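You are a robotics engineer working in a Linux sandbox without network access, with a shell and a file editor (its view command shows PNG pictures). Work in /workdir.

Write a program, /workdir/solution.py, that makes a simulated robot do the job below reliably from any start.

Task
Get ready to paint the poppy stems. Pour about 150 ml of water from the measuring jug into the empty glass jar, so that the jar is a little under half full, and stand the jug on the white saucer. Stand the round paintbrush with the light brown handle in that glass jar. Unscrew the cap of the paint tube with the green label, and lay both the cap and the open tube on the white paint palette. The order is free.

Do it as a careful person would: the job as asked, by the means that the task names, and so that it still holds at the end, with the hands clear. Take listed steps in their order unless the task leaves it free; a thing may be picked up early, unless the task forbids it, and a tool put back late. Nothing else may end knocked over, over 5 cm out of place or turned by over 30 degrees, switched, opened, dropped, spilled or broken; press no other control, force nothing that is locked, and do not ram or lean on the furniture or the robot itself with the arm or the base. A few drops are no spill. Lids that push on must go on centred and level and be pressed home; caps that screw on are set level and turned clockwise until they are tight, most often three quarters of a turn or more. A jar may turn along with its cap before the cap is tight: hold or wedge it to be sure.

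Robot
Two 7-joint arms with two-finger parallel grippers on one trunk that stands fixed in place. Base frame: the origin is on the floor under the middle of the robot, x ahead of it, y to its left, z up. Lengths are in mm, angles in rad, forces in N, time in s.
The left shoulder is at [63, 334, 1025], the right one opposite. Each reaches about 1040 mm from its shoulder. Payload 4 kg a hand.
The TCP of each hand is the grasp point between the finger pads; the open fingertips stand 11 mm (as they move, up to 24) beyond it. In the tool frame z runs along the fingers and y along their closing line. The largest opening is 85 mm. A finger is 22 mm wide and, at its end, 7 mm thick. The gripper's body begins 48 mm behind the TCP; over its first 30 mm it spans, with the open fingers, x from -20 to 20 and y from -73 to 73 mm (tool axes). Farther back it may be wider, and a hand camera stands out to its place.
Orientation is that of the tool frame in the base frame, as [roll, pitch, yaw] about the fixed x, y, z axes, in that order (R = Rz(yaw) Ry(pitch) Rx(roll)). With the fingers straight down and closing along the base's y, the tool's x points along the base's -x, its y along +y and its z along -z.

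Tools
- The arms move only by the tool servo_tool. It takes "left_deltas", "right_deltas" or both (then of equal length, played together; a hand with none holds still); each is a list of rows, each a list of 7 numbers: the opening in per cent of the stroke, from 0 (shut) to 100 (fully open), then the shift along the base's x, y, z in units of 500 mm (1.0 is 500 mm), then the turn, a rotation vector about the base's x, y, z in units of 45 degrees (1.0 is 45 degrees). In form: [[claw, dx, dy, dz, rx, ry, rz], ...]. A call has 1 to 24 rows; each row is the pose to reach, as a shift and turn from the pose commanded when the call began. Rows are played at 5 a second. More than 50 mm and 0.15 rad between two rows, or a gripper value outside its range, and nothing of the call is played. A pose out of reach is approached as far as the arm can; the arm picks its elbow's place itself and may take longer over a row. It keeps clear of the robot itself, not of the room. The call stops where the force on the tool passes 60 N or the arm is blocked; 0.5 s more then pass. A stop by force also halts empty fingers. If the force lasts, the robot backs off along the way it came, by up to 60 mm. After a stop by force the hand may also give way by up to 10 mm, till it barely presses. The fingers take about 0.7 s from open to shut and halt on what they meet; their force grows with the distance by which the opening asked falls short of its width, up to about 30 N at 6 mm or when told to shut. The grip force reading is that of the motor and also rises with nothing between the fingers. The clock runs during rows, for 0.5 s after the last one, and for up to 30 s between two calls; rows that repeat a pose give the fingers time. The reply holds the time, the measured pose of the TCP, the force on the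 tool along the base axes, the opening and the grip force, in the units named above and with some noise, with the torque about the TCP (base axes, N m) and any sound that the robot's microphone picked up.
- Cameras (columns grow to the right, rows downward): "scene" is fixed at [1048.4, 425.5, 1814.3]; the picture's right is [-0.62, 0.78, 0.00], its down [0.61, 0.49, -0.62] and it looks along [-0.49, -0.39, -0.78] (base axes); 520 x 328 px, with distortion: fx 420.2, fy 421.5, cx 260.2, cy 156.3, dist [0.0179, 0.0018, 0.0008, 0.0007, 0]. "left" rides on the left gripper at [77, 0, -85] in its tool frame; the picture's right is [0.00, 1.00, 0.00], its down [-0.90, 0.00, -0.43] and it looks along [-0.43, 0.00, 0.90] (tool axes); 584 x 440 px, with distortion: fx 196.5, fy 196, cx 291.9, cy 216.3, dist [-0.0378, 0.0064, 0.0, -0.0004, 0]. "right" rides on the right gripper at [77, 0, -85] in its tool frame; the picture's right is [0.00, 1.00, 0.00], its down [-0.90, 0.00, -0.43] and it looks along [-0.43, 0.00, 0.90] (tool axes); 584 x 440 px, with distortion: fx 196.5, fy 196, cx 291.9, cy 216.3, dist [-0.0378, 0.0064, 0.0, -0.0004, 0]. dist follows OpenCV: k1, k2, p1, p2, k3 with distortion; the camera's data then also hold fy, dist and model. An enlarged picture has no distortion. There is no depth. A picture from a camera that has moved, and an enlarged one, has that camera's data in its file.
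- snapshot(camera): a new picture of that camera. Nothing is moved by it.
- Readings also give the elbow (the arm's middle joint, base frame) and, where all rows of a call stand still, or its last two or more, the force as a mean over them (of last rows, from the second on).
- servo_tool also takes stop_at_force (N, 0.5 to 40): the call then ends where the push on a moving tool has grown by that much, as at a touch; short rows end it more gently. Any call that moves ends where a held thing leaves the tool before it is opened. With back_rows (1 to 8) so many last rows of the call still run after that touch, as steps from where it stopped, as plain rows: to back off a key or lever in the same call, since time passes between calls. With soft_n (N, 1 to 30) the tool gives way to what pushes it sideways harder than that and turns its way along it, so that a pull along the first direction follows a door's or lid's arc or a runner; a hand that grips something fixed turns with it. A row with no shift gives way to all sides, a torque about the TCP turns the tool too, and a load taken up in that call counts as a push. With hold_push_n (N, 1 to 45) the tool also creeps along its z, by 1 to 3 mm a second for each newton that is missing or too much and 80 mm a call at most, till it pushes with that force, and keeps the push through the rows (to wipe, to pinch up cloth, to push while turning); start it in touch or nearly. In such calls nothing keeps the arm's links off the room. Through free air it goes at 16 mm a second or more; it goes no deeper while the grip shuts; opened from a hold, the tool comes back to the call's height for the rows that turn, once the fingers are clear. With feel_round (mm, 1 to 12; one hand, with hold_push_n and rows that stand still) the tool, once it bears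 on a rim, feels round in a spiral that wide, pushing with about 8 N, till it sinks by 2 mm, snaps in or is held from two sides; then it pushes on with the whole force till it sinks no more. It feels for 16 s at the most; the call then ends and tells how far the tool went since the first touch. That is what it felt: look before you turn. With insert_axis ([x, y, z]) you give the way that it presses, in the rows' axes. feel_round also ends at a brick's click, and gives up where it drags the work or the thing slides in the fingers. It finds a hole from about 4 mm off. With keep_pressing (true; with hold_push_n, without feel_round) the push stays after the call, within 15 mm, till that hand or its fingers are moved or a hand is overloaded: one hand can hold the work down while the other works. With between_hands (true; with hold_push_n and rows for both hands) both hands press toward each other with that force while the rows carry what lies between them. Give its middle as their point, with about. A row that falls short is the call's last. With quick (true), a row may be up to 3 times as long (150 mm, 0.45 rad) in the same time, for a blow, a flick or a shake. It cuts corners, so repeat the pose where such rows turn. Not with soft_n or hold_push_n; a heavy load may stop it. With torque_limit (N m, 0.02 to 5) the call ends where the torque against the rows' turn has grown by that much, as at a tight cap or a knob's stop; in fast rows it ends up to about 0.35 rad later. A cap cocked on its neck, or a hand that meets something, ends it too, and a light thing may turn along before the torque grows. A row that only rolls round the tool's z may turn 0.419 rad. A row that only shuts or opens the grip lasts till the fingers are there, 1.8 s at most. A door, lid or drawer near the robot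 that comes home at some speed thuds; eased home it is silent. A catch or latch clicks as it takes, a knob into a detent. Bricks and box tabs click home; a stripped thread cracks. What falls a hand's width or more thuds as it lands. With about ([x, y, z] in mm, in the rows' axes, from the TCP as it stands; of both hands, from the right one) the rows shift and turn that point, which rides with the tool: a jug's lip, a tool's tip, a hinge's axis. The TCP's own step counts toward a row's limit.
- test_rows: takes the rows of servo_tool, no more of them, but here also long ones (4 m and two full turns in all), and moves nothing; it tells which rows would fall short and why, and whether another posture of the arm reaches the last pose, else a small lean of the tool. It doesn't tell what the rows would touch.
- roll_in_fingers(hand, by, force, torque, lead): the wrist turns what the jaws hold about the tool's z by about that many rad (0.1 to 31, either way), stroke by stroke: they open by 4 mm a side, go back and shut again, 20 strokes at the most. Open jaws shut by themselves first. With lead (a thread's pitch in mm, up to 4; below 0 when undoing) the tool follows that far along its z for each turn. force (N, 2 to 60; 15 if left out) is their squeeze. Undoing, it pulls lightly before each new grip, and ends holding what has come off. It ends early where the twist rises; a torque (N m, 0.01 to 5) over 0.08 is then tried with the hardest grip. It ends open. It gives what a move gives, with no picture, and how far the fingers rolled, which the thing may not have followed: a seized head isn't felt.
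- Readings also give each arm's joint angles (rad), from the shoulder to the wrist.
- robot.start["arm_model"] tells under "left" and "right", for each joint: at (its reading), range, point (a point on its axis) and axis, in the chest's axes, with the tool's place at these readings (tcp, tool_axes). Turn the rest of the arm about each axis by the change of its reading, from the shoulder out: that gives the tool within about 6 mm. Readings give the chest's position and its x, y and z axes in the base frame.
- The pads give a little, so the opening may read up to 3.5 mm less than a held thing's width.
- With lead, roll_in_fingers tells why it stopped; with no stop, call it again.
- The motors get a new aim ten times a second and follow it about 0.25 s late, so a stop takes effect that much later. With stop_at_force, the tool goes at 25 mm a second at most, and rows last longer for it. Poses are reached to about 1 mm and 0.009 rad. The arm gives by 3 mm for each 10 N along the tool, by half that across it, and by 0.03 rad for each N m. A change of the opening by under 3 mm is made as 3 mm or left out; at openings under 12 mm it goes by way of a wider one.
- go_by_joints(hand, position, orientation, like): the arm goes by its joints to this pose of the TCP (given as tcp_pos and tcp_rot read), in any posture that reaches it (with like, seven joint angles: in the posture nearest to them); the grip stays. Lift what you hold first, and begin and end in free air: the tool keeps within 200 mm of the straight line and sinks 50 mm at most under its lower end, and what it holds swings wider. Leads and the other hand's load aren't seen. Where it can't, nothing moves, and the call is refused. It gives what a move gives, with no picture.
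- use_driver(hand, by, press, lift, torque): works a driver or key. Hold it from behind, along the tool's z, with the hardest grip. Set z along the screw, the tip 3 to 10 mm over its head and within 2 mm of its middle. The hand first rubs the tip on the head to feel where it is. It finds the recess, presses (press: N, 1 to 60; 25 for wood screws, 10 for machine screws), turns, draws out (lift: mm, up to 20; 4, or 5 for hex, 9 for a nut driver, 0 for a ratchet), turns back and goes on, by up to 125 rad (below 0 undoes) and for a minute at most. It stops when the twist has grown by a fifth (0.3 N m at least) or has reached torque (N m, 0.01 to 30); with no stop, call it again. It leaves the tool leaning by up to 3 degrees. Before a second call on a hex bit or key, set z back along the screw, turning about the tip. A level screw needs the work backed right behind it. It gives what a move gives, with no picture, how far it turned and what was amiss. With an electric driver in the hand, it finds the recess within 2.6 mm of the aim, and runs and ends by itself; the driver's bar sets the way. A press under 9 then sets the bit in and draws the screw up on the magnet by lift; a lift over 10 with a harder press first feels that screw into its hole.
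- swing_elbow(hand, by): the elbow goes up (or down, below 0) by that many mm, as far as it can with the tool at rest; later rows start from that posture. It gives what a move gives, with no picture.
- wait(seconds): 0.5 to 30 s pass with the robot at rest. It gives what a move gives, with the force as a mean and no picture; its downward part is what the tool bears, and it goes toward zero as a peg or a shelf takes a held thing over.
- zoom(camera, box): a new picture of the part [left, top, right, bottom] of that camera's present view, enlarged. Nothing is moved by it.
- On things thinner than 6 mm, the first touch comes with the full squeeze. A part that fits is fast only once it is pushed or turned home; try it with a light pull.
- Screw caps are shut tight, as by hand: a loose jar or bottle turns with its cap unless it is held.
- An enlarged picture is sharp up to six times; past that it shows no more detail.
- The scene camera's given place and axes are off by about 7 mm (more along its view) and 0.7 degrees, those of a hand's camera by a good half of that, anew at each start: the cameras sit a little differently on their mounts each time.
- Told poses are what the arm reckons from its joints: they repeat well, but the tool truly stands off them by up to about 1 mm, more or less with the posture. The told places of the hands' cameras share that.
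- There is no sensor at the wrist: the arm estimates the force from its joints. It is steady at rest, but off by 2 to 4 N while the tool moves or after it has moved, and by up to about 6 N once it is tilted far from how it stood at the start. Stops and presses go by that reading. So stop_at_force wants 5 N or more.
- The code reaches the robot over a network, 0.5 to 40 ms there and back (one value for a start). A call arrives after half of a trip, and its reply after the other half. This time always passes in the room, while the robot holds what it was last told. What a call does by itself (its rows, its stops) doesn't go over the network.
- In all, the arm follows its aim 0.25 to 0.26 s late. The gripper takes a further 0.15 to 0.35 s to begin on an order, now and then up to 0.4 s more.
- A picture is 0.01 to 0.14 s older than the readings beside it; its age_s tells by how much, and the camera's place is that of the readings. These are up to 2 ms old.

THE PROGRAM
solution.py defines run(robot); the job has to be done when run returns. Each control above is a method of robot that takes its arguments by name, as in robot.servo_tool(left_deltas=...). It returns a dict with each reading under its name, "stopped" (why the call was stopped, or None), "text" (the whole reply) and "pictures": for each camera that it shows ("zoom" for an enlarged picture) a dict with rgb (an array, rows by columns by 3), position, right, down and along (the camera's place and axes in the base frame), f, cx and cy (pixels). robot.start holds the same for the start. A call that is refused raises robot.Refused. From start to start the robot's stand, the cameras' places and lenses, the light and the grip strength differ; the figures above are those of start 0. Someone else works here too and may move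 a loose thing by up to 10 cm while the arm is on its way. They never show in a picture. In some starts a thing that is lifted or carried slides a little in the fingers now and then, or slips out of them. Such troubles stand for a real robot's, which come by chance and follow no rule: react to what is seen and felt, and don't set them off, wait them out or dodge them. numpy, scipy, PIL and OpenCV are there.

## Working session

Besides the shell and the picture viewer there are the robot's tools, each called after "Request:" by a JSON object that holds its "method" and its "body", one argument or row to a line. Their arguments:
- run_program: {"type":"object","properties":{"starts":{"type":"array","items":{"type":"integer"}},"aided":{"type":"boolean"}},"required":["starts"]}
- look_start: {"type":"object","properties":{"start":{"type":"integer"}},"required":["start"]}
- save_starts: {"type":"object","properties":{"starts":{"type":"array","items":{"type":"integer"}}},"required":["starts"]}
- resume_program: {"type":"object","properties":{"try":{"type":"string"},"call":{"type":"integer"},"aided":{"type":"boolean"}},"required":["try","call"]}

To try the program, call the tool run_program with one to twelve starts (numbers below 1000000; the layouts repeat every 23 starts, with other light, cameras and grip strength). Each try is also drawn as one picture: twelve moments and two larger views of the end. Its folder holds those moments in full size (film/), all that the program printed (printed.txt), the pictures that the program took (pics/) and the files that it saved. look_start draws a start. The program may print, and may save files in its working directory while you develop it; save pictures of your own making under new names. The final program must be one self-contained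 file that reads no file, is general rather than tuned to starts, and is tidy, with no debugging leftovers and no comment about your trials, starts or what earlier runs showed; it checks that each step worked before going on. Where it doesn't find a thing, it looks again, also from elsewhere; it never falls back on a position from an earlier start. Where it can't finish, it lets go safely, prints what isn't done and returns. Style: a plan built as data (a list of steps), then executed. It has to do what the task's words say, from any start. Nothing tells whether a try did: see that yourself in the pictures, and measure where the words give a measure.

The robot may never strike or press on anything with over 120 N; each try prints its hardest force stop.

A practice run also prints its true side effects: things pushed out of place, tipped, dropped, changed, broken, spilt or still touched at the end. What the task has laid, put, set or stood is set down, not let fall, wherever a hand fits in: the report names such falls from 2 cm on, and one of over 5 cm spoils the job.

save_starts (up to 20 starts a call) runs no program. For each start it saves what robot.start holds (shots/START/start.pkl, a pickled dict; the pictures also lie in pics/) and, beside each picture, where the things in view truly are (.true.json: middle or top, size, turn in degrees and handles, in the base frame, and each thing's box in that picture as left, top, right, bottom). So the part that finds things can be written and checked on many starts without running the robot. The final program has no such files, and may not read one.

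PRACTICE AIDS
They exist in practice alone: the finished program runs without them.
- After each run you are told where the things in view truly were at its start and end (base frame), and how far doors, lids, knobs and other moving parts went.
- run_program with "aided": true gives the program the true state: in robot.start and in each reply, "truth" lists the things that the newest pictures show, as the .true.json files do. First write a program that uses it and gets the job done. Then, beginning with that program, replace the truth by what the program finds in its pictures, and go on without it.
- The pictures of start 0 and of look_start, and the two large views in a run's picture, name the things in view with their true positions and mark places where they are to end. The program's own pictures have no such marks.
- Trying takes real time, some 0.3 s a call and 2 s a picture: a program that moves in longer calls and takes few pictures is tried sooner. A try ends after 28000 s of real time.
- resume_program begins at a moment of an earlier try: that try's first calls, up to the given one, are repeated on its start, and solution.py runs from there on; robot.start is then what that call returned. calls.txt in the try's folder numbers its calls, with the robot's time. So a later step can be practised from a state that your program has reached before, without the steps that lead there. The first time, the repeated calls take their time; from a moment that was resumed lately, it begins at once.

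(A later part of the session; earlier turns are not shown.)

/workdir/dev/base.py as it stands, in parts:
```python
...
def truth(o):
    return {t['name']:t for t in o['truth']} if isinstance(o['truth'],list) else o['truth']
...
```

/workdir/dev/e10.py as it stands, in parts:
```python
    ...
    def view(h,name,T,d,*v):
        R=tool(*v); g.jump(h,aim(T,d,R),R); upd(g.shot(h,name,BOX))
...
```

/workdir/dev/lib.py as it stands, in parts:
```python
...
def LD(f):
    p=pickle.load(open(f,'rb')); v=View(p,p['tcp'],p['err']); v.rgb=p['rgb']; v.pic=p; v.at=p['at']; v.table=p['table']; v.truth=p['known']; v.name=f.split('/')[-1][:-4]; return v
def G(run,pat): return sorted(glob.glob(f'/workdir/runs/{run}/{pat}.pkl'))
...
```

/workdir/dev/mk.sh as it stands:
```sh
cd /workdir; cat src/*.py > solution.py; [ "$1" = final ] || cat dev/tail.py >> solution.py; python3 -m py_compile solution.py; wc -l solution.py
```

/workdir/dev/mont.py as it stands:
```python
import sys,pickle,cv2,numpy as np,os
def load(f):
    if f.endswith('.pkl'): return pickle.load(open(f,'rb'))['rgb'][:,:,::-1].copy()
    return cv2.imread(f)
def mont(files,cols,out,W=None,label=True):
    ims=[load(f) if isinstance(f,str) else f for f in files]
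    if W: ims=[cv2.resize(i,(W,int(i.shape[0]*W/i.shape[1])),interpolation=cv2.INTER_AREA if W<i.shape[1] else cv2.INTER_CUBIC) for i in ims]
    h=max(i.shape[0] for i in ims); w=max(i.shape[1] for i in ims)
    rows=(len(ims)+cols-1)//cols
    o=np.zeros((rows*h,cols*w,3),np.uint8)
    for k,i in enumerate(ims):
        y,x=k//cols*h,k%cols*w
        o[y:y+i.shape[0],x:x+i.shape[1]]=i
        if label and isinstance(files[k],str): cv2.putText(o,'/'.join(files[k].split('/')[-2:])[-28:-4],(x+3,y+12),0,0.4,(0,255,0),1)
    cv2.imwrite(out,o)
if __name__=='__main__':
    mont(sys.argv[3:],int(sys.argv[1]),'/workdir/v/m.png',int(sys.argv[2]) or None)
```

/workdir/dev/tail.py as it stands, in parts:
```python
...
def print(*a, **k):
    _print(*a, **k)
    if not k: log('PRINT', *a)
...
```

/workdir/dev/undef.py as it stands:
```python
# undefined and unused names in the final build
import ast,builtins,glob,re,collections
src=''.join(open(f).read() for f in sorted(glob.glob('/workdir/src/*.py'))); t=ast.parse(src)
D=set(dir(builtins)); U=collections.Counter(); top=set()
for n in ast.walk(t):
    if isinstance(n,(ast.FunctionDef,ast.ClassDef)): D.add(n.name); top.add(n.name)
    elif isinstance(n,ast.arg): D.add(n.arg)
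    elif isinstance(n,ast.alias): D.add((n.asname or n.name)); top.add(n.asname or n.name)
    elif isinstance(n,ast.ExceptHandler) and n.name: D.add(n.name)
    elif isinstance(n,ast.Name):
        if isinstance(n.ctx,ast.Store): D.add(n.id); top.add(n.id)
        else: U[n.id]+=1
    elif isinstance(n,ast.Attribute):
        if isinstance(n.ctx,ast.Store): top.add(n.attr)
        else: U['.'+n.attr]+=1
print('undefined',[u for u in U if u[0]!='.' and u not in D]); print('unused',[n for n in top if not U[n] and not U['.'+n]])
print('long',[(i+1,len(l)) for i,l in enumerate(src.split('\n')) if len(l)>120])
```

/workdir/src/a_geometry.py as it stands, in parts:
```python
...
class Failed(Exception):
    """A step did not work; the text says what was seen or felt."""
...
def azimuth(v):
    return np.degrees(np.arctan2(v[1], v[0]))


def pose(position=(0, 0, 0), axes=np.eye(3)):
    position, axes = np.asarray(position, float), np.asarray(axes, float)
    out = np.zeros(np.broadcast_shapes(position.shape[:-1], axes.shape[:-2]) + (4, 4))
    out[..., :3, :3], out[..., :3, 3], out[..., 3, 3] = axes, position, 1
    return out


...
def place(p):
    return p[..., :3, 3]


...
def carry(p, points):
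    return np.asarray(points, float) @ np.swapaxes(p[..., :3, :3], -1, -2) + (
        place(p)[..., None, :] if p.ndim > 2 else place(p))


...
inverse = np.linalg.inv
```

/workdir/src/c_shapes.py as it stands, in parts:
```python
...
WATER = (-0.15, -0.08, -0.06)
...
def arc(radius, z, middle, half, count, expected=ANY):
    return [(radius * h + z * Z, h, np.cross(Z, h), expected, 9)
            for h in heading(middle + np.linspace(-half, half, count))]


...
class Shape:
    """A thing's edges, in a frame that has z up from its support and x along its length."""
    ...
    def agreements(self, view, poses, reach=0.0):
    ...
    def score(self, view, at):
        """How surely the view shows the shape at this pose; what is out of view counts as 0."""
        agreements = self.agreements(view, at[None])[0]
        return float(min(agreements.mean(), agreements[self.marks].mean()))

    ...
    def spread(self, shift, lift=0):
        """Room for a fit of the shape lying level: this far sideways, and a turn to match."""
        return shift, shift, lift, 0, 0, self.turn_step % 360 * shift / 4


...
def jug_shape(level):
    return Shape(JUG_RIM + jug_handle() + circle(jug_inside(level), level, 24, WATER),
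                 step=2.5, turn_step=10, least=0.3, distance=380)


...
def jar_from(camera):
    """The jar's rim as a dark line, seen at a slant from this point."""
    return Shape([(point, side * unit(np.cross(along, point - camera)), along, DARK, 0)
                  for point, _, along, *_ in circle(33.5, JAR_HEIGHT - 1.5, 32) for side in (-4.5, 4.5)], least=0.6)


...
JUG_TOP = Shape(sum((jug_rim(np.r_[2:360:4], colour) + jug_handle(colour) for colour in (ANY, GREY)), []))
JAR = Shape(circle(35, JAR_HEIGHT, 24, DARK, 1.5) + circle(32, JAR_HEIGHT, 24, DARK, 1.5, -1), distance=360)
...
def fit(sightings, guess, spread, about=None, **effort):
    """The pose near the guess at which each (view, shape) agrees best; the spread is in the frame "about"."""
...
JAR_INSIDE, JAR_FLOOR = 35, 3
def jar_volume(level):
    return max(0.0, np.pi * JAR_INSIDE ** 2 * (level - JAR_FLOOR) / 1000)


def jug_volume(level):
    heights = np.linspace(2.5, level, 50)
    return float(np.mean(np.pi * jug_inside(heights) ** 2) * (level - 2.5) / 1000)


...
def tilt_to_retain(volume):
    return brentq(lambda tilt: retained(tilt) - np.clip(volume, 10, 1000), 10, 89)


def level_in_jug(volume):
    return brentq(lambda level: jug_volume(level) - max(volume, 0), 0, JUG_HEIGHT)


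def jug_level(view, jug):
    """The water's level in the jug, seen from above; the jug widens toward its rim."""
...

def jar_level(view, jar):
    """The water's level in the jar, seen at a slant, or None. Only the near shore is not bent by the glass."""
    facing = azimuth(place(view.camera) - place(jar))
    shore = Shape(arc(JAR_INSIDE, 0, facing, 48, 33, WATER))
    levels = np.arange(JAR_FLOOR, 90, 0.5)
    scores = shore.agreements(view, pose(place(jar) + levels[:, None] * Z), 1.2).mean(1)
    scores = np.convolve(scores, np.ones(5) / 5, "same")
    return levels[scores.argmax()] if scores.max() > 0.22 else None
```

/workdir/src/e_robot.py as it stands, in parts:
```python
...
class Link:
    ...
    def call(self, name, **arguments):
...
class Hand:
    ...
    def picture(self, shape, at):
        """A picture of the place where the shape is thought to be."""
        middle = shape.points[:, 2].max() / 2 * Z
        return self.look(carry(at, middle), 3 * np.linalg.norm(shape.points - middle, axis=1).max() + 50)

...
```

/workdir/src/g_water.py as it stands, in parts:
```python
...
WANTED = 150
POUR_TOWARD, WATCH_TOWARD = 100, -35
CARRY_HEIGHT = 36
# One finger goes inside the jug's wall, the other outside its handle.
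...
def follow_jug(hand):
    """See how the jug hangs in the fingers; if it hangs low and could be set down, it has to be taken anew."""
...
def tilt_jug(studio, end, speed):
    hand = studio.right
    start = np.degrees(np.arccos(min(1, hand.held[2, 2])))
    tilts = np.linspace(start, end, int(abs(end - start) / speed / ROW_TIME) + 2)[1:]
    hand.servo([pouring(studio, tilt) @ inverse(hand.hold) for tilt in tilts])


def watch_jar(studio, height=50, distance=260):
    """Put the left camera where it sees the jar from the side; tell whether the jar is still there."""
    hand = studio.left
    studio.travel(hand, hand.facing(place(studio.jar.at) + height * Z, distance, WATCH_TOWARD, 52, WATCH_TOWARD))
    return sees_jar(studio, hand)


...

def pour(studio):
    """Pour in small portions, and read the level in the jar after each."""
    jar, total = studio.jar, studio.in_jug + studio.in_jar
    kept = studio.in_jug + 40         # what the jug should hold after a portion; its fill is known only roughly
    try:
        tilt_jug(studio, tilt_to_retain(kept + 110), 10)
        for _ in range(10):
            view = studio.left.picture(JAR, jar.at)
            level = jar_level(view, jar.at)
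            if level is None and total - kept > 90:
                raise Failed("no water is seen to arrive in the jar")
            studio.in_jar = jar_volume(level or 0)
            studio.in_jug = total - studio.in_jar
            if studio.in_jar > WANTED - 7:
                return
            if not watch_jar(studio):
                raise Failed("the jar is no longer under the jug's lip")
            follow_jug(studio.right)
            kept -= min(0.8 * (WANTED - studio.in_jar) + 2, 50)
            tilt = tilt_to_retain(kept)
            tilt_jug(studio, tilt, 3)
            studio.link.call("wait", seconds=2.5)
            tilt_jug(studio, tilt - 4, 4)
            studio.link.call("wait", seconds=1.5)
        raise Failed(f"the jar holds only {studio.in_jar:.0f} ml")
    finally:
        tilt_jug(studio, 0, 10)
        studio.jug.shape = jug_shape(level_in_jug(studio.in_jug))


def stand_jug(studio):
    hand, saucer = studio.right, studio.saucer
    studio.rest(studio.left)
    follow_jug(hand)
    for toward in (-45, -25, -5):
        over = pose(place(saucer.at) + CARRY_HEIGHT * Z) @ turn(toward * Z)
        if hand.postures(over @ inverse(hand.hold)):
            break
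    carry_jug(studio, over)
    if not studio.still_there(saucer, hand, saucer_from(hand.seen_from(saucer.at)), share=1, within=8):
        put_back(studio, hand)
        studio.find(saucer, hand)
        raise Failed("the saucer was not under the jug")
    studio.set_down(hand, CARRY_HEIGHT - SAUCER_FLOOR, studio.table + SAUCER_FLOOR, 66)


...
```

View /workdir/v/m.png

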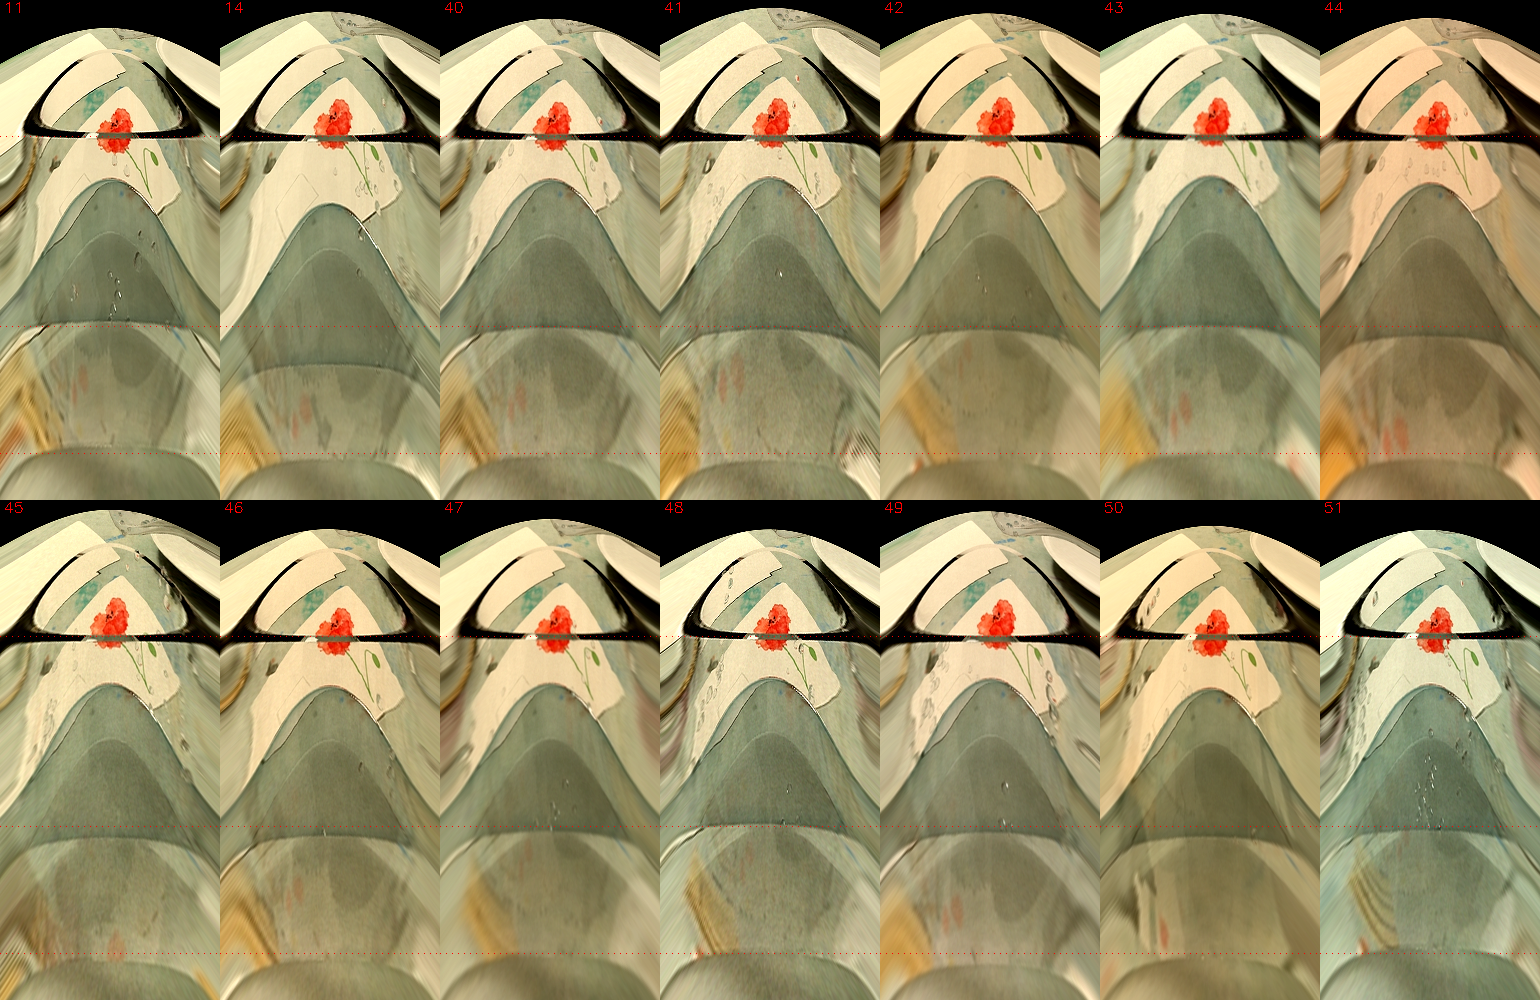

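```bash
cd /workdir/dev && cat > t3.py <<'E'
from lib import *
def prof(view,jar):
    facing = azimuth(place(view.camera) - place(jar))
    shore = Shape(arc(JAR_INSIDE, 0, facing, 48, 33, WATER))
    levels = np.arange(JAR_FLOOR, 90, 0.5)
    scores = shore.agreements(view, pose(place(jar) + levels[:, None] * Z), 1.2).mean(1)
    s=np.convolve(scores, np.ones(5) / 5, "same")
    return levels[s.argmax()],s.max()
R=[]
for run in sorted(glob.glob('/workdir/runs/04[23]_*')+glob.glob('/workdir/runs/035*')+glob.glob('/workdir/runs/038*')):
    run=run.split('/')[-1]
    fs=G(run,'*_pour_l')
    if len(fs)<6 or run=='038_start3': continue
    v=LD(fs[-1]); jar=v.at['jar']; t=v.truth['glass jar']
    sh=jar_from(carry(inverse(jar),place(v.camera)))
    j2=fit([(v,sh)],jar,sh.spread(4)); jt=pose([*t['centre'][:2],750])
    j3=fit([(v,sh)],j2,sh.spread(3,3),rounds=24)
    def jl(f):
        w=LD(f); j=w.at['jug']
        j=fit([(w,JUG_TOP)],j,JUG_TOP.spread(2))
        return jug_volume(jug_level(w,j))
    b=jl(G(run,'*_take_jug_r')[1]); a=jl(G(run,'*_check_jug_r')[-1])
    r=[jar_volume(prof(v,j)[0]) for j in (jar,j2,jt,j3)]
    R.append(r+[b-a])
    print(run,np.round(r),'jug',np.round([b,a,b-a]),'rim-true',(place(j2)-place(jt)).round(1),(place(j3)-place(jt)).round(1),round(sh.score(v,j2),2),round(sh.score(v,j3),2),v.pic['err'].round(2))
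R=np.array(R); print(np.nanmean(R,0)); 
for i in range(4): d=R[:,i]-R[:,4]; print(np.nanmedian(d),np.nanstd(d))
E
python3 t3.py; cat ../src/d_calib*
```

```text
035_start24 [154. 154. 160. 146.] jug [338. 205. 134.] rim-true [-0.8 -0.4  2.3] [ 2.  -2.7  0.6] 0.52 0.53 [ 3.18 -1.1   4.42 -0.25  0.32 -0.23]
035_start3 [152. 165. 165. 165.] jug [351. 200. 150.] rim-true [-0.8  0.7  1.1] [-0.6  0.6  1. ] 0.59 0.59 [ 4.9  -4.19 -2.92 -0.24 -0.07 -0.11]
035_start30 [162. 175. 173. 171.] jug [346. 181. 165.] rim-true [-1.8  1.6  1.9] [-0.1  0.4  0.7] 0.52 0.53 [0.66 1.43 0.34 0.33 0.14 0.14]
038_start24 [152. 146. 156. 146.] jug [350. 204. 146.] rim-true [ 0.1 -1.1  1.7] [ 0.8 -1.5  1.3] 0.52 0.53 [ 2.75 -0.54  3.68 -0.22  0.39 -0.29]
038_start30 [146. 158. 156. 156.] jug [353. 202. 151.] rim-true [-1.4  1.5  1.6] [-0.2  0.6  0.8] 0.53 0.54 [0.73 1.17 0.5  0.3  0.15 0.11]
038_start31 [183. 185. 192. 183.] jug [345. 169. 176.] rim-true [2.2 0.9 1.6] [3.2 0.2 0.9] 0.47 0.47 [ 3.45  1.95  5.8  -0.01 -0.31 -0.01]
042_start11 [148. 156. 150. 154.] jug [345. 197. 148.] rim-true [-2.6  2.2  1.9] [-0.9  1.   0.6] 0.5 0.52 [ 4.24 -0.62  6.09  0.24 -0.03  0.1 ]
042_start14 [152. 146. 154. 148.] jug [351. 210. 141.] rim-true [-0.1 -2.   1.4] [-0.9 -1.3  2.1] 0.54 0.54 [-0.88  2.67 -7.   -0.09  0.12  0.31]
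043_start40 [144. 148. 150. 148.] jug [358. 207. 151.] rim-true [-1.4 -1.7  0.9] [-1.6 -1.6  1.1] 0.55 0.55 [ 3.6   3.95 -5.93 -0.11  0.45  0.2 ]
043_start41 [150. 146. 160. 150.] jug [347. 202. 145.] rim-true [ 2.  -0.5  1.6] [-0.1  1.1  3.1] 0.53 0.54 [-0.73  1.98 -3.22  0.32  0.12 -0.59]
043_start42 [160. 144. 165. 150.] jug [345. 201. 144.] rim-true [ 1.9 -1.9  2.6] [-0.8 -0.1  4.3] 0.52 0.54 [ 3.85 -1.23 -1.19 -0.08 -0.01  0.1 ]
043_start43 [146. 150. 156. 148.] jug [346. 199. 146.] rim-true [0.3 1.1 1.8] [0.8 0.7 1.5] 0.54 0.54 [-0.64  1.38  0.41  0.17  0.21 -0.29]
043_start44 [144. 137. 154. 140.] jug [350. 207. 143.] rim-true [ 2.  -2.4  1.5] [ 0.7 -1.5  2.2] 0.52 0.53 [ 0.3  -2.29  1.87  0.21  0.41  0.22]
043_start45 [156. 135. 154. 140.] jug [341. 202. 140.] rim-true [ 3.6 -1.1  1.3] [0.4 1.6 3.9] 0.47 0.49 [-2.77  2.13 -7.06 -0.03  0.16  0.24]
043_start46 [150. 137. 152. 139.] jug [357. 209. 149.] rim-true [ 2.5 -1.2  1. ] [ 2.1 -1.   1.3] 0.51 0.51 [ 3.    1.65  2.7  -0.23 -0.1  -0.14]
043_start47 [150. 142. 152. 144.] jug [350. 209. 141.] rim-true [ 1.1 -1.2  1. ] [ 0.2 -0.6  1.6] 0.51 0.51 [ 1.7   5.26 -3.9   0.24  0.27  0.02]
043_start48 [154. 167. 160. 165.] jug [354. 197. 156.] rim-true [-2.4  0.8  0.8] [-1.6  0.3  0.2] 0.51 0.51 [-0.74  0.39  3.64 -0.21 -0.1  -0.05]
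043_start49 [152. 140. 158. 148.] jug [347. 198. 150.] rim-true [ 3.3 -1.6  0.8] [0.2 0.5 3. ] 0.53 0.55 [ 5.12 -0.05 -1.91  0.3  -0.07 -0.25]
043_start50 [146. 137. 148. 139.] jug [352. 204. 148.] rim-true [ 1.3 -1.9  1. ] [ 0.2 -1.   1.8] 0.46 0.46 [-3.2   2.63  1.11  0.02 -0.22 -0.49]
043_start51 [158. 164. 164. 162.] jug [356. 204. 152.] rim-true [0.1 2.6 1.1] [ 1.7  1.4 -0. ] 0.51 0.52 [ 0.64  3.31  0.93 -0.31 -0.18 -0.22]
[152.98 151.63 158.94 152.21 148.73]
2.10176126986687 7.183275567813534
2.6144137569614827 8.6885105437422
10.022515555027908 6.764604216131989
4.883572501057927 6.4219197101281775


# ---------------------------------------------------------------- camera calibration

def match_texture(views, centre, step=0.9, patch=13, reach=26):
    """The pixels (marks x views x 2, NaN where unseen) of marks on and near the table top."""
    points = grid(centre, 270, step)
    edge = patch + reach
    maps, valid = [], []
    for view in views:
        grey = view.sample(points)[..., 0]
        seen = np.isfinite(grey)
        grey = np.where(seen, grey, np.nanmedian(grey))
        maps.append(cv2.GaussianBlur(grey, (0, 0), 0.8) - cv2.GaussianBlur(grey, (0, 0), 6))
        valid.append(cv2.erode(seen.astype(np.uint8), np.ones((31, 31))))
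    shared = np.pad((np.sum(valid, 0) >= 3)[edge:-edge, edge:-edge], edge)
    marks = []
    for first, own in enumerate(maps):
        corners = cv2.goodFeaturesToTrack(own.clip(-0.15, 0.15), 120, 0.01, 16,
                                          mask=valid[first] * shared, blockSize=11)
        for x, y in [] if corners is None else corners[:, 0].astype(int):
            template = own[y - patch:y + patch + 1, x - patch:x + patch + 1]
            mark = np.full((len(views), 2), np.nan)
            for k, other in enumerate(maps):
                window = other[y - edge:y + edge + 1, x - edge:x + edge + 1]
                shift = peak(cv2.matchTemplate(window, template, cv2.TM_CCOEFF_NORMED))
                if shift is not None and valid[k][y + int(shift[1]), x + int(shift[0])]:
                    mark[k] = views[k].project(points[y, x] + np.r_[shift * step, 0])
            if np.isfinite(mark[:, 0]).sum() >= 3:
                marks.append(mark)
    return np.array(marks).reshape(-1, len(views), 2)


def peak(match):
    """How far a clear, sharp peak lies from the middle of a correlation map, or None."""
    j, i = np.unravel_index(match.argmax(), match.shape)
    if match[j, i] < 0.8 or min(i, j) == 0 or max(i, j) == len(match) - 1:
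        return None
    c = match[j - 1:j + 2, i - 1:i + 2]
    slope = np.array([c[1, 2] - c[1, 0], c[2, 1] - c[0, 1]]) / 2
    twist = (c[0, 0] + c[2, 2] - c[0, 2] - c[2, 0]) / 4
    bend = np.array([[c[1, 0] + c[1, 2] - 2 * c[1, 1], twist],
                     [twist, c[0, 1] + c[2, 1] - 2 * c[1, 1]]])
    if np.linalg.eigvalsh(bend)[1] > -0.01:
        return None
    return np.array([i, j]) - len(match) // 2 - np.linalg.solve(bend, slope)


def triangulate(views, marks):
    """Where the marks are, and by how much their rays miss them."""
    seen = np.isfinite(marks[..., 0])
    rays = np.stack([v.rays(np.nan_to_num(marks[:, k])) for k, v in enumerate(views)], 1)
    origins = np.array([place(v.camera) for v in views])
    across = (np.eye(3) - rays[..., None] * rays[..., None, :]) * seen[..., None, None]
    points = np.linalg.solve(across.sum(1), np.einsum("nkij,kj->ni", across, origins)[..., None])[..., 0]
    misses = np.einsum("nkij,nkj->nki", across, points[:, None] - origins)
    return points, misses.reshape(len(marks), -1)


def calibrate(views, centre):
    """How the camera that took these views truly sits on its hand, and the table's height."""
    marks = match_texture(views, centre)
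    if len(marks) < 30:
        raise Failed("too little of the table is in view")

    def misses(error):
        for view in views:
            view.correct(error)
        return triangulate(views, marks)[1]

    error = np.zeros(6)
    for scale in (4, 2, 1, 0.5, 0.4, 0.4):
        weights = 1 / np.hypot(1, np.linalg.norm(misses(error), axis=1, keepdims=True) / scale) ** 2
        error = least_squares(lambda e: np.r_[(misses(e) * weights).ravel(), e * np.repeat([0.02, 0.1], 3)],
                              error, max_nfev=3).x
    good = np.linalg.norm(misses(error), axis=1) < 1.2
    if good.sum() < 20:
        raise Failed("the views of the table don't agree")
    heights = np.sort(triangulate(views, marks)[0][good, 2])
    crowd = (abs(heights[:, None] - heights) < 1.5).sum(1)
    lowest = heights[crowd >= crowd.max() / 3][0]
    return error, float(np.median(heights[abs(heights - lowest - 1) < 2.5]))
```

```bash
cd /workdir/dev && cat ed.py && cat > e1.py <<'E'
from ed import *
import glob
C=glob.glob('/workdir/src/c_*')[0]; Gf=glob.glob('/workdir/src/g_*')[0]; I=glob.glob('/workdir/src/i_*')[0]
s=open(C).read()
a=s.index('def jar_level(view, jar):')
s=s[:a]+'''def jar_level(view, jar):
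    """The water's level in the jar, seen at a slant, or None.

    It is measured from the rim in the same view, and at the near shore, which alone is not bent by the glass.
    """
    camera = carry(inverse(jar), place(view.camera))
    rim, shore = jar_from(camera), Shape(arc(JAR_INSIDE, 0, azimuth(camera), 48, 33, WATER))
    for spread in (rim.spread(4), rim.spread(3, 3)):
        jar = fit([(view, rim)], jar, spread, rounds=20)
    levels = np.arange(JAR_FLOOR, 90, 0.5)
    scores = shore.agreements(view, jar @ pose(levels[:, None] * Z), 1.2).mean(1)
    scores = np.convolve(scores, np.ones(5) / 5, "same")
    return levels[scores.argmax()] if scores.max() > 0.2 else None
'''
open(C,'w').write(s)
s=open(Gf).read()
s=s.replace('POUR_TOWARD, WATCH_TOWARD = 100, -35\n','''FILL_DOUBT = 40       # by how much the jug's fill may be misjudged
POUR_TOWARD, WATCH_TOWARD = 100, (-35, -55)
''')
s=s.replace('def watch_jar(studio, height=50, distance=260):','def watch_jar(studio, height=50, distance=260, toward=WATCH_TOWARD[0]):')
s=s.replace('distance, WATCH_TOWARD, 52, WATCH_TOWARD))','distance, toward, 52, toward))')
a=s.index('def pour(studio):'); b=s.index('def stand_jug(studio):')
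s=s[:a]+'''def read_jar(studio):
    """Note how much water the jar holds; only a little may pass unseen."""
    for toward in WATCH_TOWARD:
        if not watch_jar(studio, toward=toward):
            raise Failed("the jar is no longer under the jug's lip")
        level = jar_level(studio.left.picture(JAR, studio.jar.at), studio.jar.at)
        if level is not None:
            studio.in_jar = jar_volume(level)
        if level is not None or studio.in_jar < 50:
            return
    raise Failed("no water is seen in the jar")


def pour(studio):
    """Pour in small portions, and read the level in the jar after each."""
    total = studio.in_jug + studio.in_jar
    kept = studio.in_jug + FILL_DOUBT     # what the jug should hold after a portion
    try:
        tilt_jug(studio, tilt_to_retain(kept + 110), 10)
        for _ in range(10):
            read_jar(studio)
            if studio.in_jar > WANTED - 7:
                return
            follow_jug(studio.right)
            kept -= min(0.8 * (WANTED - studio.in_jar) + 2, 50)
            tilt = tilt_to_retain(kept)
            tilt_jug(studio, tilt, 3)
            studio.link.call("wait", seconds=2.5)
            tilt_jug(studio, tilt - 4, 4)
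            studio.link.call("wait", seconds=1.5)
            studio.in_jar = max(studio.in_jar, total - kept - FILL_DOUBT)
        raise Failed(f"the jar holds only {studio.in_jar:.0f} ml")
    finally:
        studio.in_jug = total - studio.in_jar
        studio.jug.shape = jug_shape(level_in_jug(studio.in_jug))
        tilt_jug(studio, 0, 10)


'''+s[b:]
open(Gf,'w').write(s)
E
python3 e1.py && python3 undef.py; cat > t2.py <<'E'
from lib import *
import time
for run in sorted(glob.glob('/workdir/runs/04[23]_*')+glob.glob('/workdir/runs/03[3-8]_*')):
    run=run.split('/')[-1]
    fs=G(run,'*_pour_l')[:13]
    if len(fs)<4: continue
    t=time.time()
    out=[jar_level(v:=LD(f),v.at['jar']) for f in fs]
    print(run,[None if o is None else round(jar_volume(o)) for o in out],round((time.time()-t)/len(fs),2))
E
python3 t2.py
```

```text
def sub(f,a,b,n=1):
    f='/workdir/src/'+f if '/' not in f else f
    s=open(f).read(); assert a in s,(f,a); open(f,'w').write(s.replace(a,b,n))
def between(f,a,b,new):
    f='/workdir/src/'+f if '/' not in f else f
    s=open(f).read(); i=s.index(a); j=s.index(b,i+1) if b else len(s); open(f,'w').write(s[:i]+new+s[j:])
undefined []
unused ['_', 'run', '__init__']
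long []
033_start14 [None, None, 44, 44, 98, 98, 148] 0.13
033_start15 [None, None, 77, 77, 152] 0.13
033_start16 [None, None, 48, 48, 102, 102, 152] 0.12
033_start17 [None, None, 75, 77, 129, 129, 158] 0.12
033_start18 [None, None, 52, 52, 108, 106, 137] 0.13
033_start19 [None, None, 63, 63, 123, 123, 152] 0.12
034_start20 [None, None, 52, 52, 108, 108, 152] 0.12
034_start21 [None, None, 40, 40, 98, 98, 142, 142, 160] 0.12
034_start22 [None, None, 89, 87, 137] 0.12
034_start23 [None, None, 62, 60, 114, 114, 144] 0.13
034_start24 [None, None, 98, 98, 144] 0.13
034_start25 [None, None, 81, 81, 131, 131, 162] 0.13
034_start26 [None, None, 73, 73, 117, 119, 146] 0.12
034_start27 [None, None, 54, 56, 104, 104, 150] 0.13
034_start28 [None, None, 62, 60, 115, 115, 152] 0.13
034_start29 [None, None, 52, 52, 104, 104, 148] 0.13
035_start24 [None, None, 33, 33, 81, 81, 129, 129, 146] 0.13
035_start3 [None, None, 19, 17, 77, 79, 137, 135, 165] 0.13
035_start30 [None, None, 6, 6, 56, 56, 131, 131, 171] 0.13
038_start24 [None, None, 19, 19, 69, 71, 121, 121, 146] 0.12
038_start3 [None, None, 15, 15, 50, 50, 106, 106, 144, 144, 167] 0.12
038_start30 [None, None, 8, 8, 44, 44, 94, 94, 156] 0.12
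038_start31 [None, None, 13, 13, 62, 62, 119, 119, 183] 0.13
042_start11 [None, None, 23, 23, 65, 65, 117, 117, 154] 0.12
042_start14 [None, None, None, None, 6, 6, 50, 50, 102, 102, 148] 0.12
043_start40 [None, None, 6, 6, 38, 40, 90, 90, 148, 148, 148, 148, 148] 0.12
043_start41 [None, None, 13, 13, 58, 58, 106, 106, 150] 0.12
043_start42 [None, None, 25, 25, 65, 65, 112, 112, 150] 0.12
043_start43 [None, None, 6, 6, 50, 50, 108, 108, 148] 0.12
043_start44 [None, None, 19, 19, 56, 58, 106, 108, 140] 0.12
043_start45 [None, None, 25, 27, 65, 65, 114, 114, 140] 0.13
043_start46 [None, None, 17, 17, 56, 56, 108, 108, 139] 0.13
043_start47 [None, None, 25, 25, 63, 63, 110, 110, 144] 0.13
043_start48 [None, None, 8, 12, 52, 52, 108, 108, 150, 150, 165] 0.13
043_start49 [None, None, 4, 4, 48, 48, 92, 94, 148] 0.13
043_start50 [None, None, 19, 19, 54, 54, 106, 106, 139] 0.13
043_start51 [None, None, 13, 15, 56, 56, 92, 90, 142, 142, 162] 0.13
```

```bash
cd /workdir && for r in 038_start31 035_start30 038_start30 042_start14; do echo == $r; grep -E "inhand.*jug|follow.*(jug|pour)|level|^pour|PRINT|INJ" runs/$r/log.txt | sed 's/\.0\b//g' | cut -c1-150 | head -24; done
```

```text
== 038_start31
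  inhand 118.8 g jug [-0, -61, 45] z 856 -90 2 gap 48.8 25.8
  follow 014_take_jug_r [0.42] [0.27] tcp [-78, 3, 115] err [ 0.6  0.6 -0.5] was [0.4 1.1 3.5] tilt 2.4/2
  follow 017_bring_jug_to_jar_r [0.38] [0.33] tcp [-78, -1, 116] err [-5.2 -1.1 -1. ] was [ 0.5  0.4 -0.2] tilt 2.5/1
pour 131 cpu 36
  level 018_pour_l None 0
  follow 020_pour_r [0.3] [0.13] tcp [-77, 0, 116] err [-0.  -1.7  1.2] was [-4.2 -1.7 -0. ] tilt 52.2/51
  level 021_pour_l 9 23.09
  follow 023_pour_r [0.34] [0.26] tcp [-76, 1, 116] err [-0.2 -2.   1.1] was [-1.1 -2.2  0.5] tilt 55.1/55
  level 024_pour_l 21 69.27
  follow 026_pour_r [0.3] [0.3] tcp [-76, 1, 116] err [-0.3 -2.   1.7] was [-0.3 -2.   1.7] tilt 57.8/58
  level 027_pour_l 35.5 125.07
  follow 029_pour_r [0.33] [0.24] tcp [-75, 4, 139] err [  1.9 -18.3 -10.4] was [ 0.6 -1.2  1.4] tilt 58.1/60
  level 030_pour_l 50.5 182.8
  follow 031_stand_jug_r [0.4] [0.18] tcp [-78, 2, 116] err [ 0.5  0.3 -0.9] was [ -1.4  -0.7 -21.4] tilt 3.1/2
PRINT All done.
== 035_start30
  inhand 118.7 g jug [0, -59, 60] z 852 -90 4 gap 48.4 35.7
  follow 014_take_jug_r [0.57] turn [-4.6, 0.8, -0.7] err [-2.4 -3.8  1.2] was [-0.3  2.2  8.5]
pour 131.1 cpu 31
  level 017_pour_l None 0
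  follow 019_pour_r [0.34] turn [-1, 0.2, -0.4] err [-2.6 -2.7  2.9] was [-2.1 -2.1  4.3]
  level 020_pour_l None 0
  follow 022_pour_r [0.37] turn [0.9, 0.3, 0.5] err [-3.  -2.4 -0.7] was [-2.5 -2.2  2.7]
  level 023_pour_l 16 50.03
  follow 025_pour_r [0.39] turn [0.8, 0, -0.1] err [-2.6 -2.5 -3.4] was [-2.2 -2.2 -1.1]
  level 026_pour_l 35 123.15
  follow 028_pour_r [0.4] turn [1.3, 1.1, 1.9] err [-2.  -3.6 -3.3] was [-3.5 -3.2 -2. ]
  level 029_pour_l 45 161.63
  follow 030_stand_jug_r [0.49] turn [-0.1, -0.6, 1.7] err [-2.9  2.6 -2.8] was [-3.1  1.3 -4.3]
PRINT All done.
== 038_start30
  inhand 120.9 g jug [-0, -61, 43] z 857 -90 1 gap 48.8 36.2
  follow 014_take_jug_r [0.42] [0.26] tcp [-75, -3, 115] err [-1.5 -1.4 -0.1] was [0.1 1.  1.6] tilt 0.6/1
  follow 017_bring_jug_to_jar_r [0.33] [0.33] tcp [-75, -3, 115] err [-1.7 -2.3  0.4] was [-1.7 -2.3  0.4] tilt 0.2/1
pour 133.3 cpu 35
  inhand 140 g jug [0, -60, 48] z 900 -78 54 gap 48.8 35.5
  level 018_pour_l None 0
  follow 020_pour_r [0.33] [0.07] tcp [-75, 1, 117] err [-1.  -2.2  2.1] was [-2.4  2.5  3.3] tilt 54.4/54
  level 021_pour_l 4 3.85
  follow 023_pour_r [0.35] [0.28] tcp [-76, -3, 116] err [-1.3 -1.6  2.1] was [-1.2 -2.4  1.8] tilt 55.1/54
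  level 024_pour_l 12.5 36.56
  follow 026_pour_r [0.3] [0.3] tcp [-76, -3, 116] err [-1.4 -1.2  2.8] was [-1.4 -1.2  2.8] tilt 57.4/57
  level 027_pour_l 25.5 86.59
  follow 029_pour_r [0.38] [0.33] tcp [-76, -3, 117] err [-0.9 -2.   2.1] was [-0.5 -1.7  2.7] tilt 59.4/59
  level 030_pour_l 41 146.24
  inhand 186.4 g jug [-0, -60, 53] z 854 -78 1 gap 48.8 34.1
  follow 031_stand_jug_r [0.48] [0.22] tcp [-76, -1, 120] err [-0.5 -2.5  0.3] was [-1.  -2.4  5. ] tilt 1/1
PRINT All done.
== 042_start14
  inhand 119.3 g jug [-0, -62, 43] z 856 -90 2 gap 48.7 39.2
  follow 014_take_jug_r [0.62] [0.41] tcp [-78, -0, 113] err [-0.2 -0.4 -0.1] was [0.5 0.3 2.6] tilt 2/2
INJECT drop_jug1
  inhand 121.6 g jug [0, -41, 77] z 822 -87 0 gap 73.7 0
  inhand 125.2 g jug [-2, -51, 83] z 826 -87 6 gap 6.1 41.3
PRINT bring_jug_to_jar: stopped in row 3 (right hand): the held thing left the tool
  inhand 143.1 g jug [-0, -61, 42] z 857 -85 2 gap 48.7 40.2
  follow 018_take_jug_r [0.6] [0.48] tcp [-78, -1, 113] err [-1.1 -0.6  0.3] was [0.  0.2 1.7] tilt 1.8/2
  follow 021_bring_jug_to_jar_r [0.53] [0.53] tcp [-78, -1, 113] err [-1.1 -0.9  0.7] was [-1.1 -0.9  0.7] tilt 0.4/0
INJECT mv_jar2
pour 155.4 cpu 39
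  level 022_pour_l None 0
PRINT pour: the jar is no longer under the jug's lip
  follow 029_bring_jug_to_jar_r [0.51] [0.51] tcp [-78, -1, 113] err [-1.6 -0.7  0.4] was [-1.6 -0.7  0.4] tilt 0.2/0
pour 193.3 cpu 42
  level 030_pour_l None 0
  follow 032_pour_r [0.54] [0.42] tcp [-77, -0, 113] err [ 0.2 -0.1  1.2] was [-0.6  0.6  0.6] tilt 52.7/52
  level 033_pour_l 6.5 13.47
  follow 035_pour_r [0.48] [0.48] tcp [-77, -0, 113] err [-0.8 -0.8  0.5] was [-0.8 -0.8  0.5] tilt 55.1/55
  level 036_pour_l 17.5 55.8
  follow 038_pour_r [0.51] [0.51] tcp [-77, -0, 113] err [ 0.1 -0.6  0.9] was [ 0.1 -0.6  0.9] tilt 57.3/57
  level 039_pour_l 31 107.76
  follow 041_pour_r [0.53] [0.53] tcp [-77, -0, 113] err [-0.2 -0.1  1.4] was [-0.2 -0.1  1.4] tilt 59.9/59
  level 042_pour_l 42.5 152.01
```

```bash
cd /workdir && bash dev/mk.sh && python3 -c "import ast;ast.parse(open('solution.py').read())" && wc -l solution.py
```

```text
1471 solution.py
1471 solution.py
```

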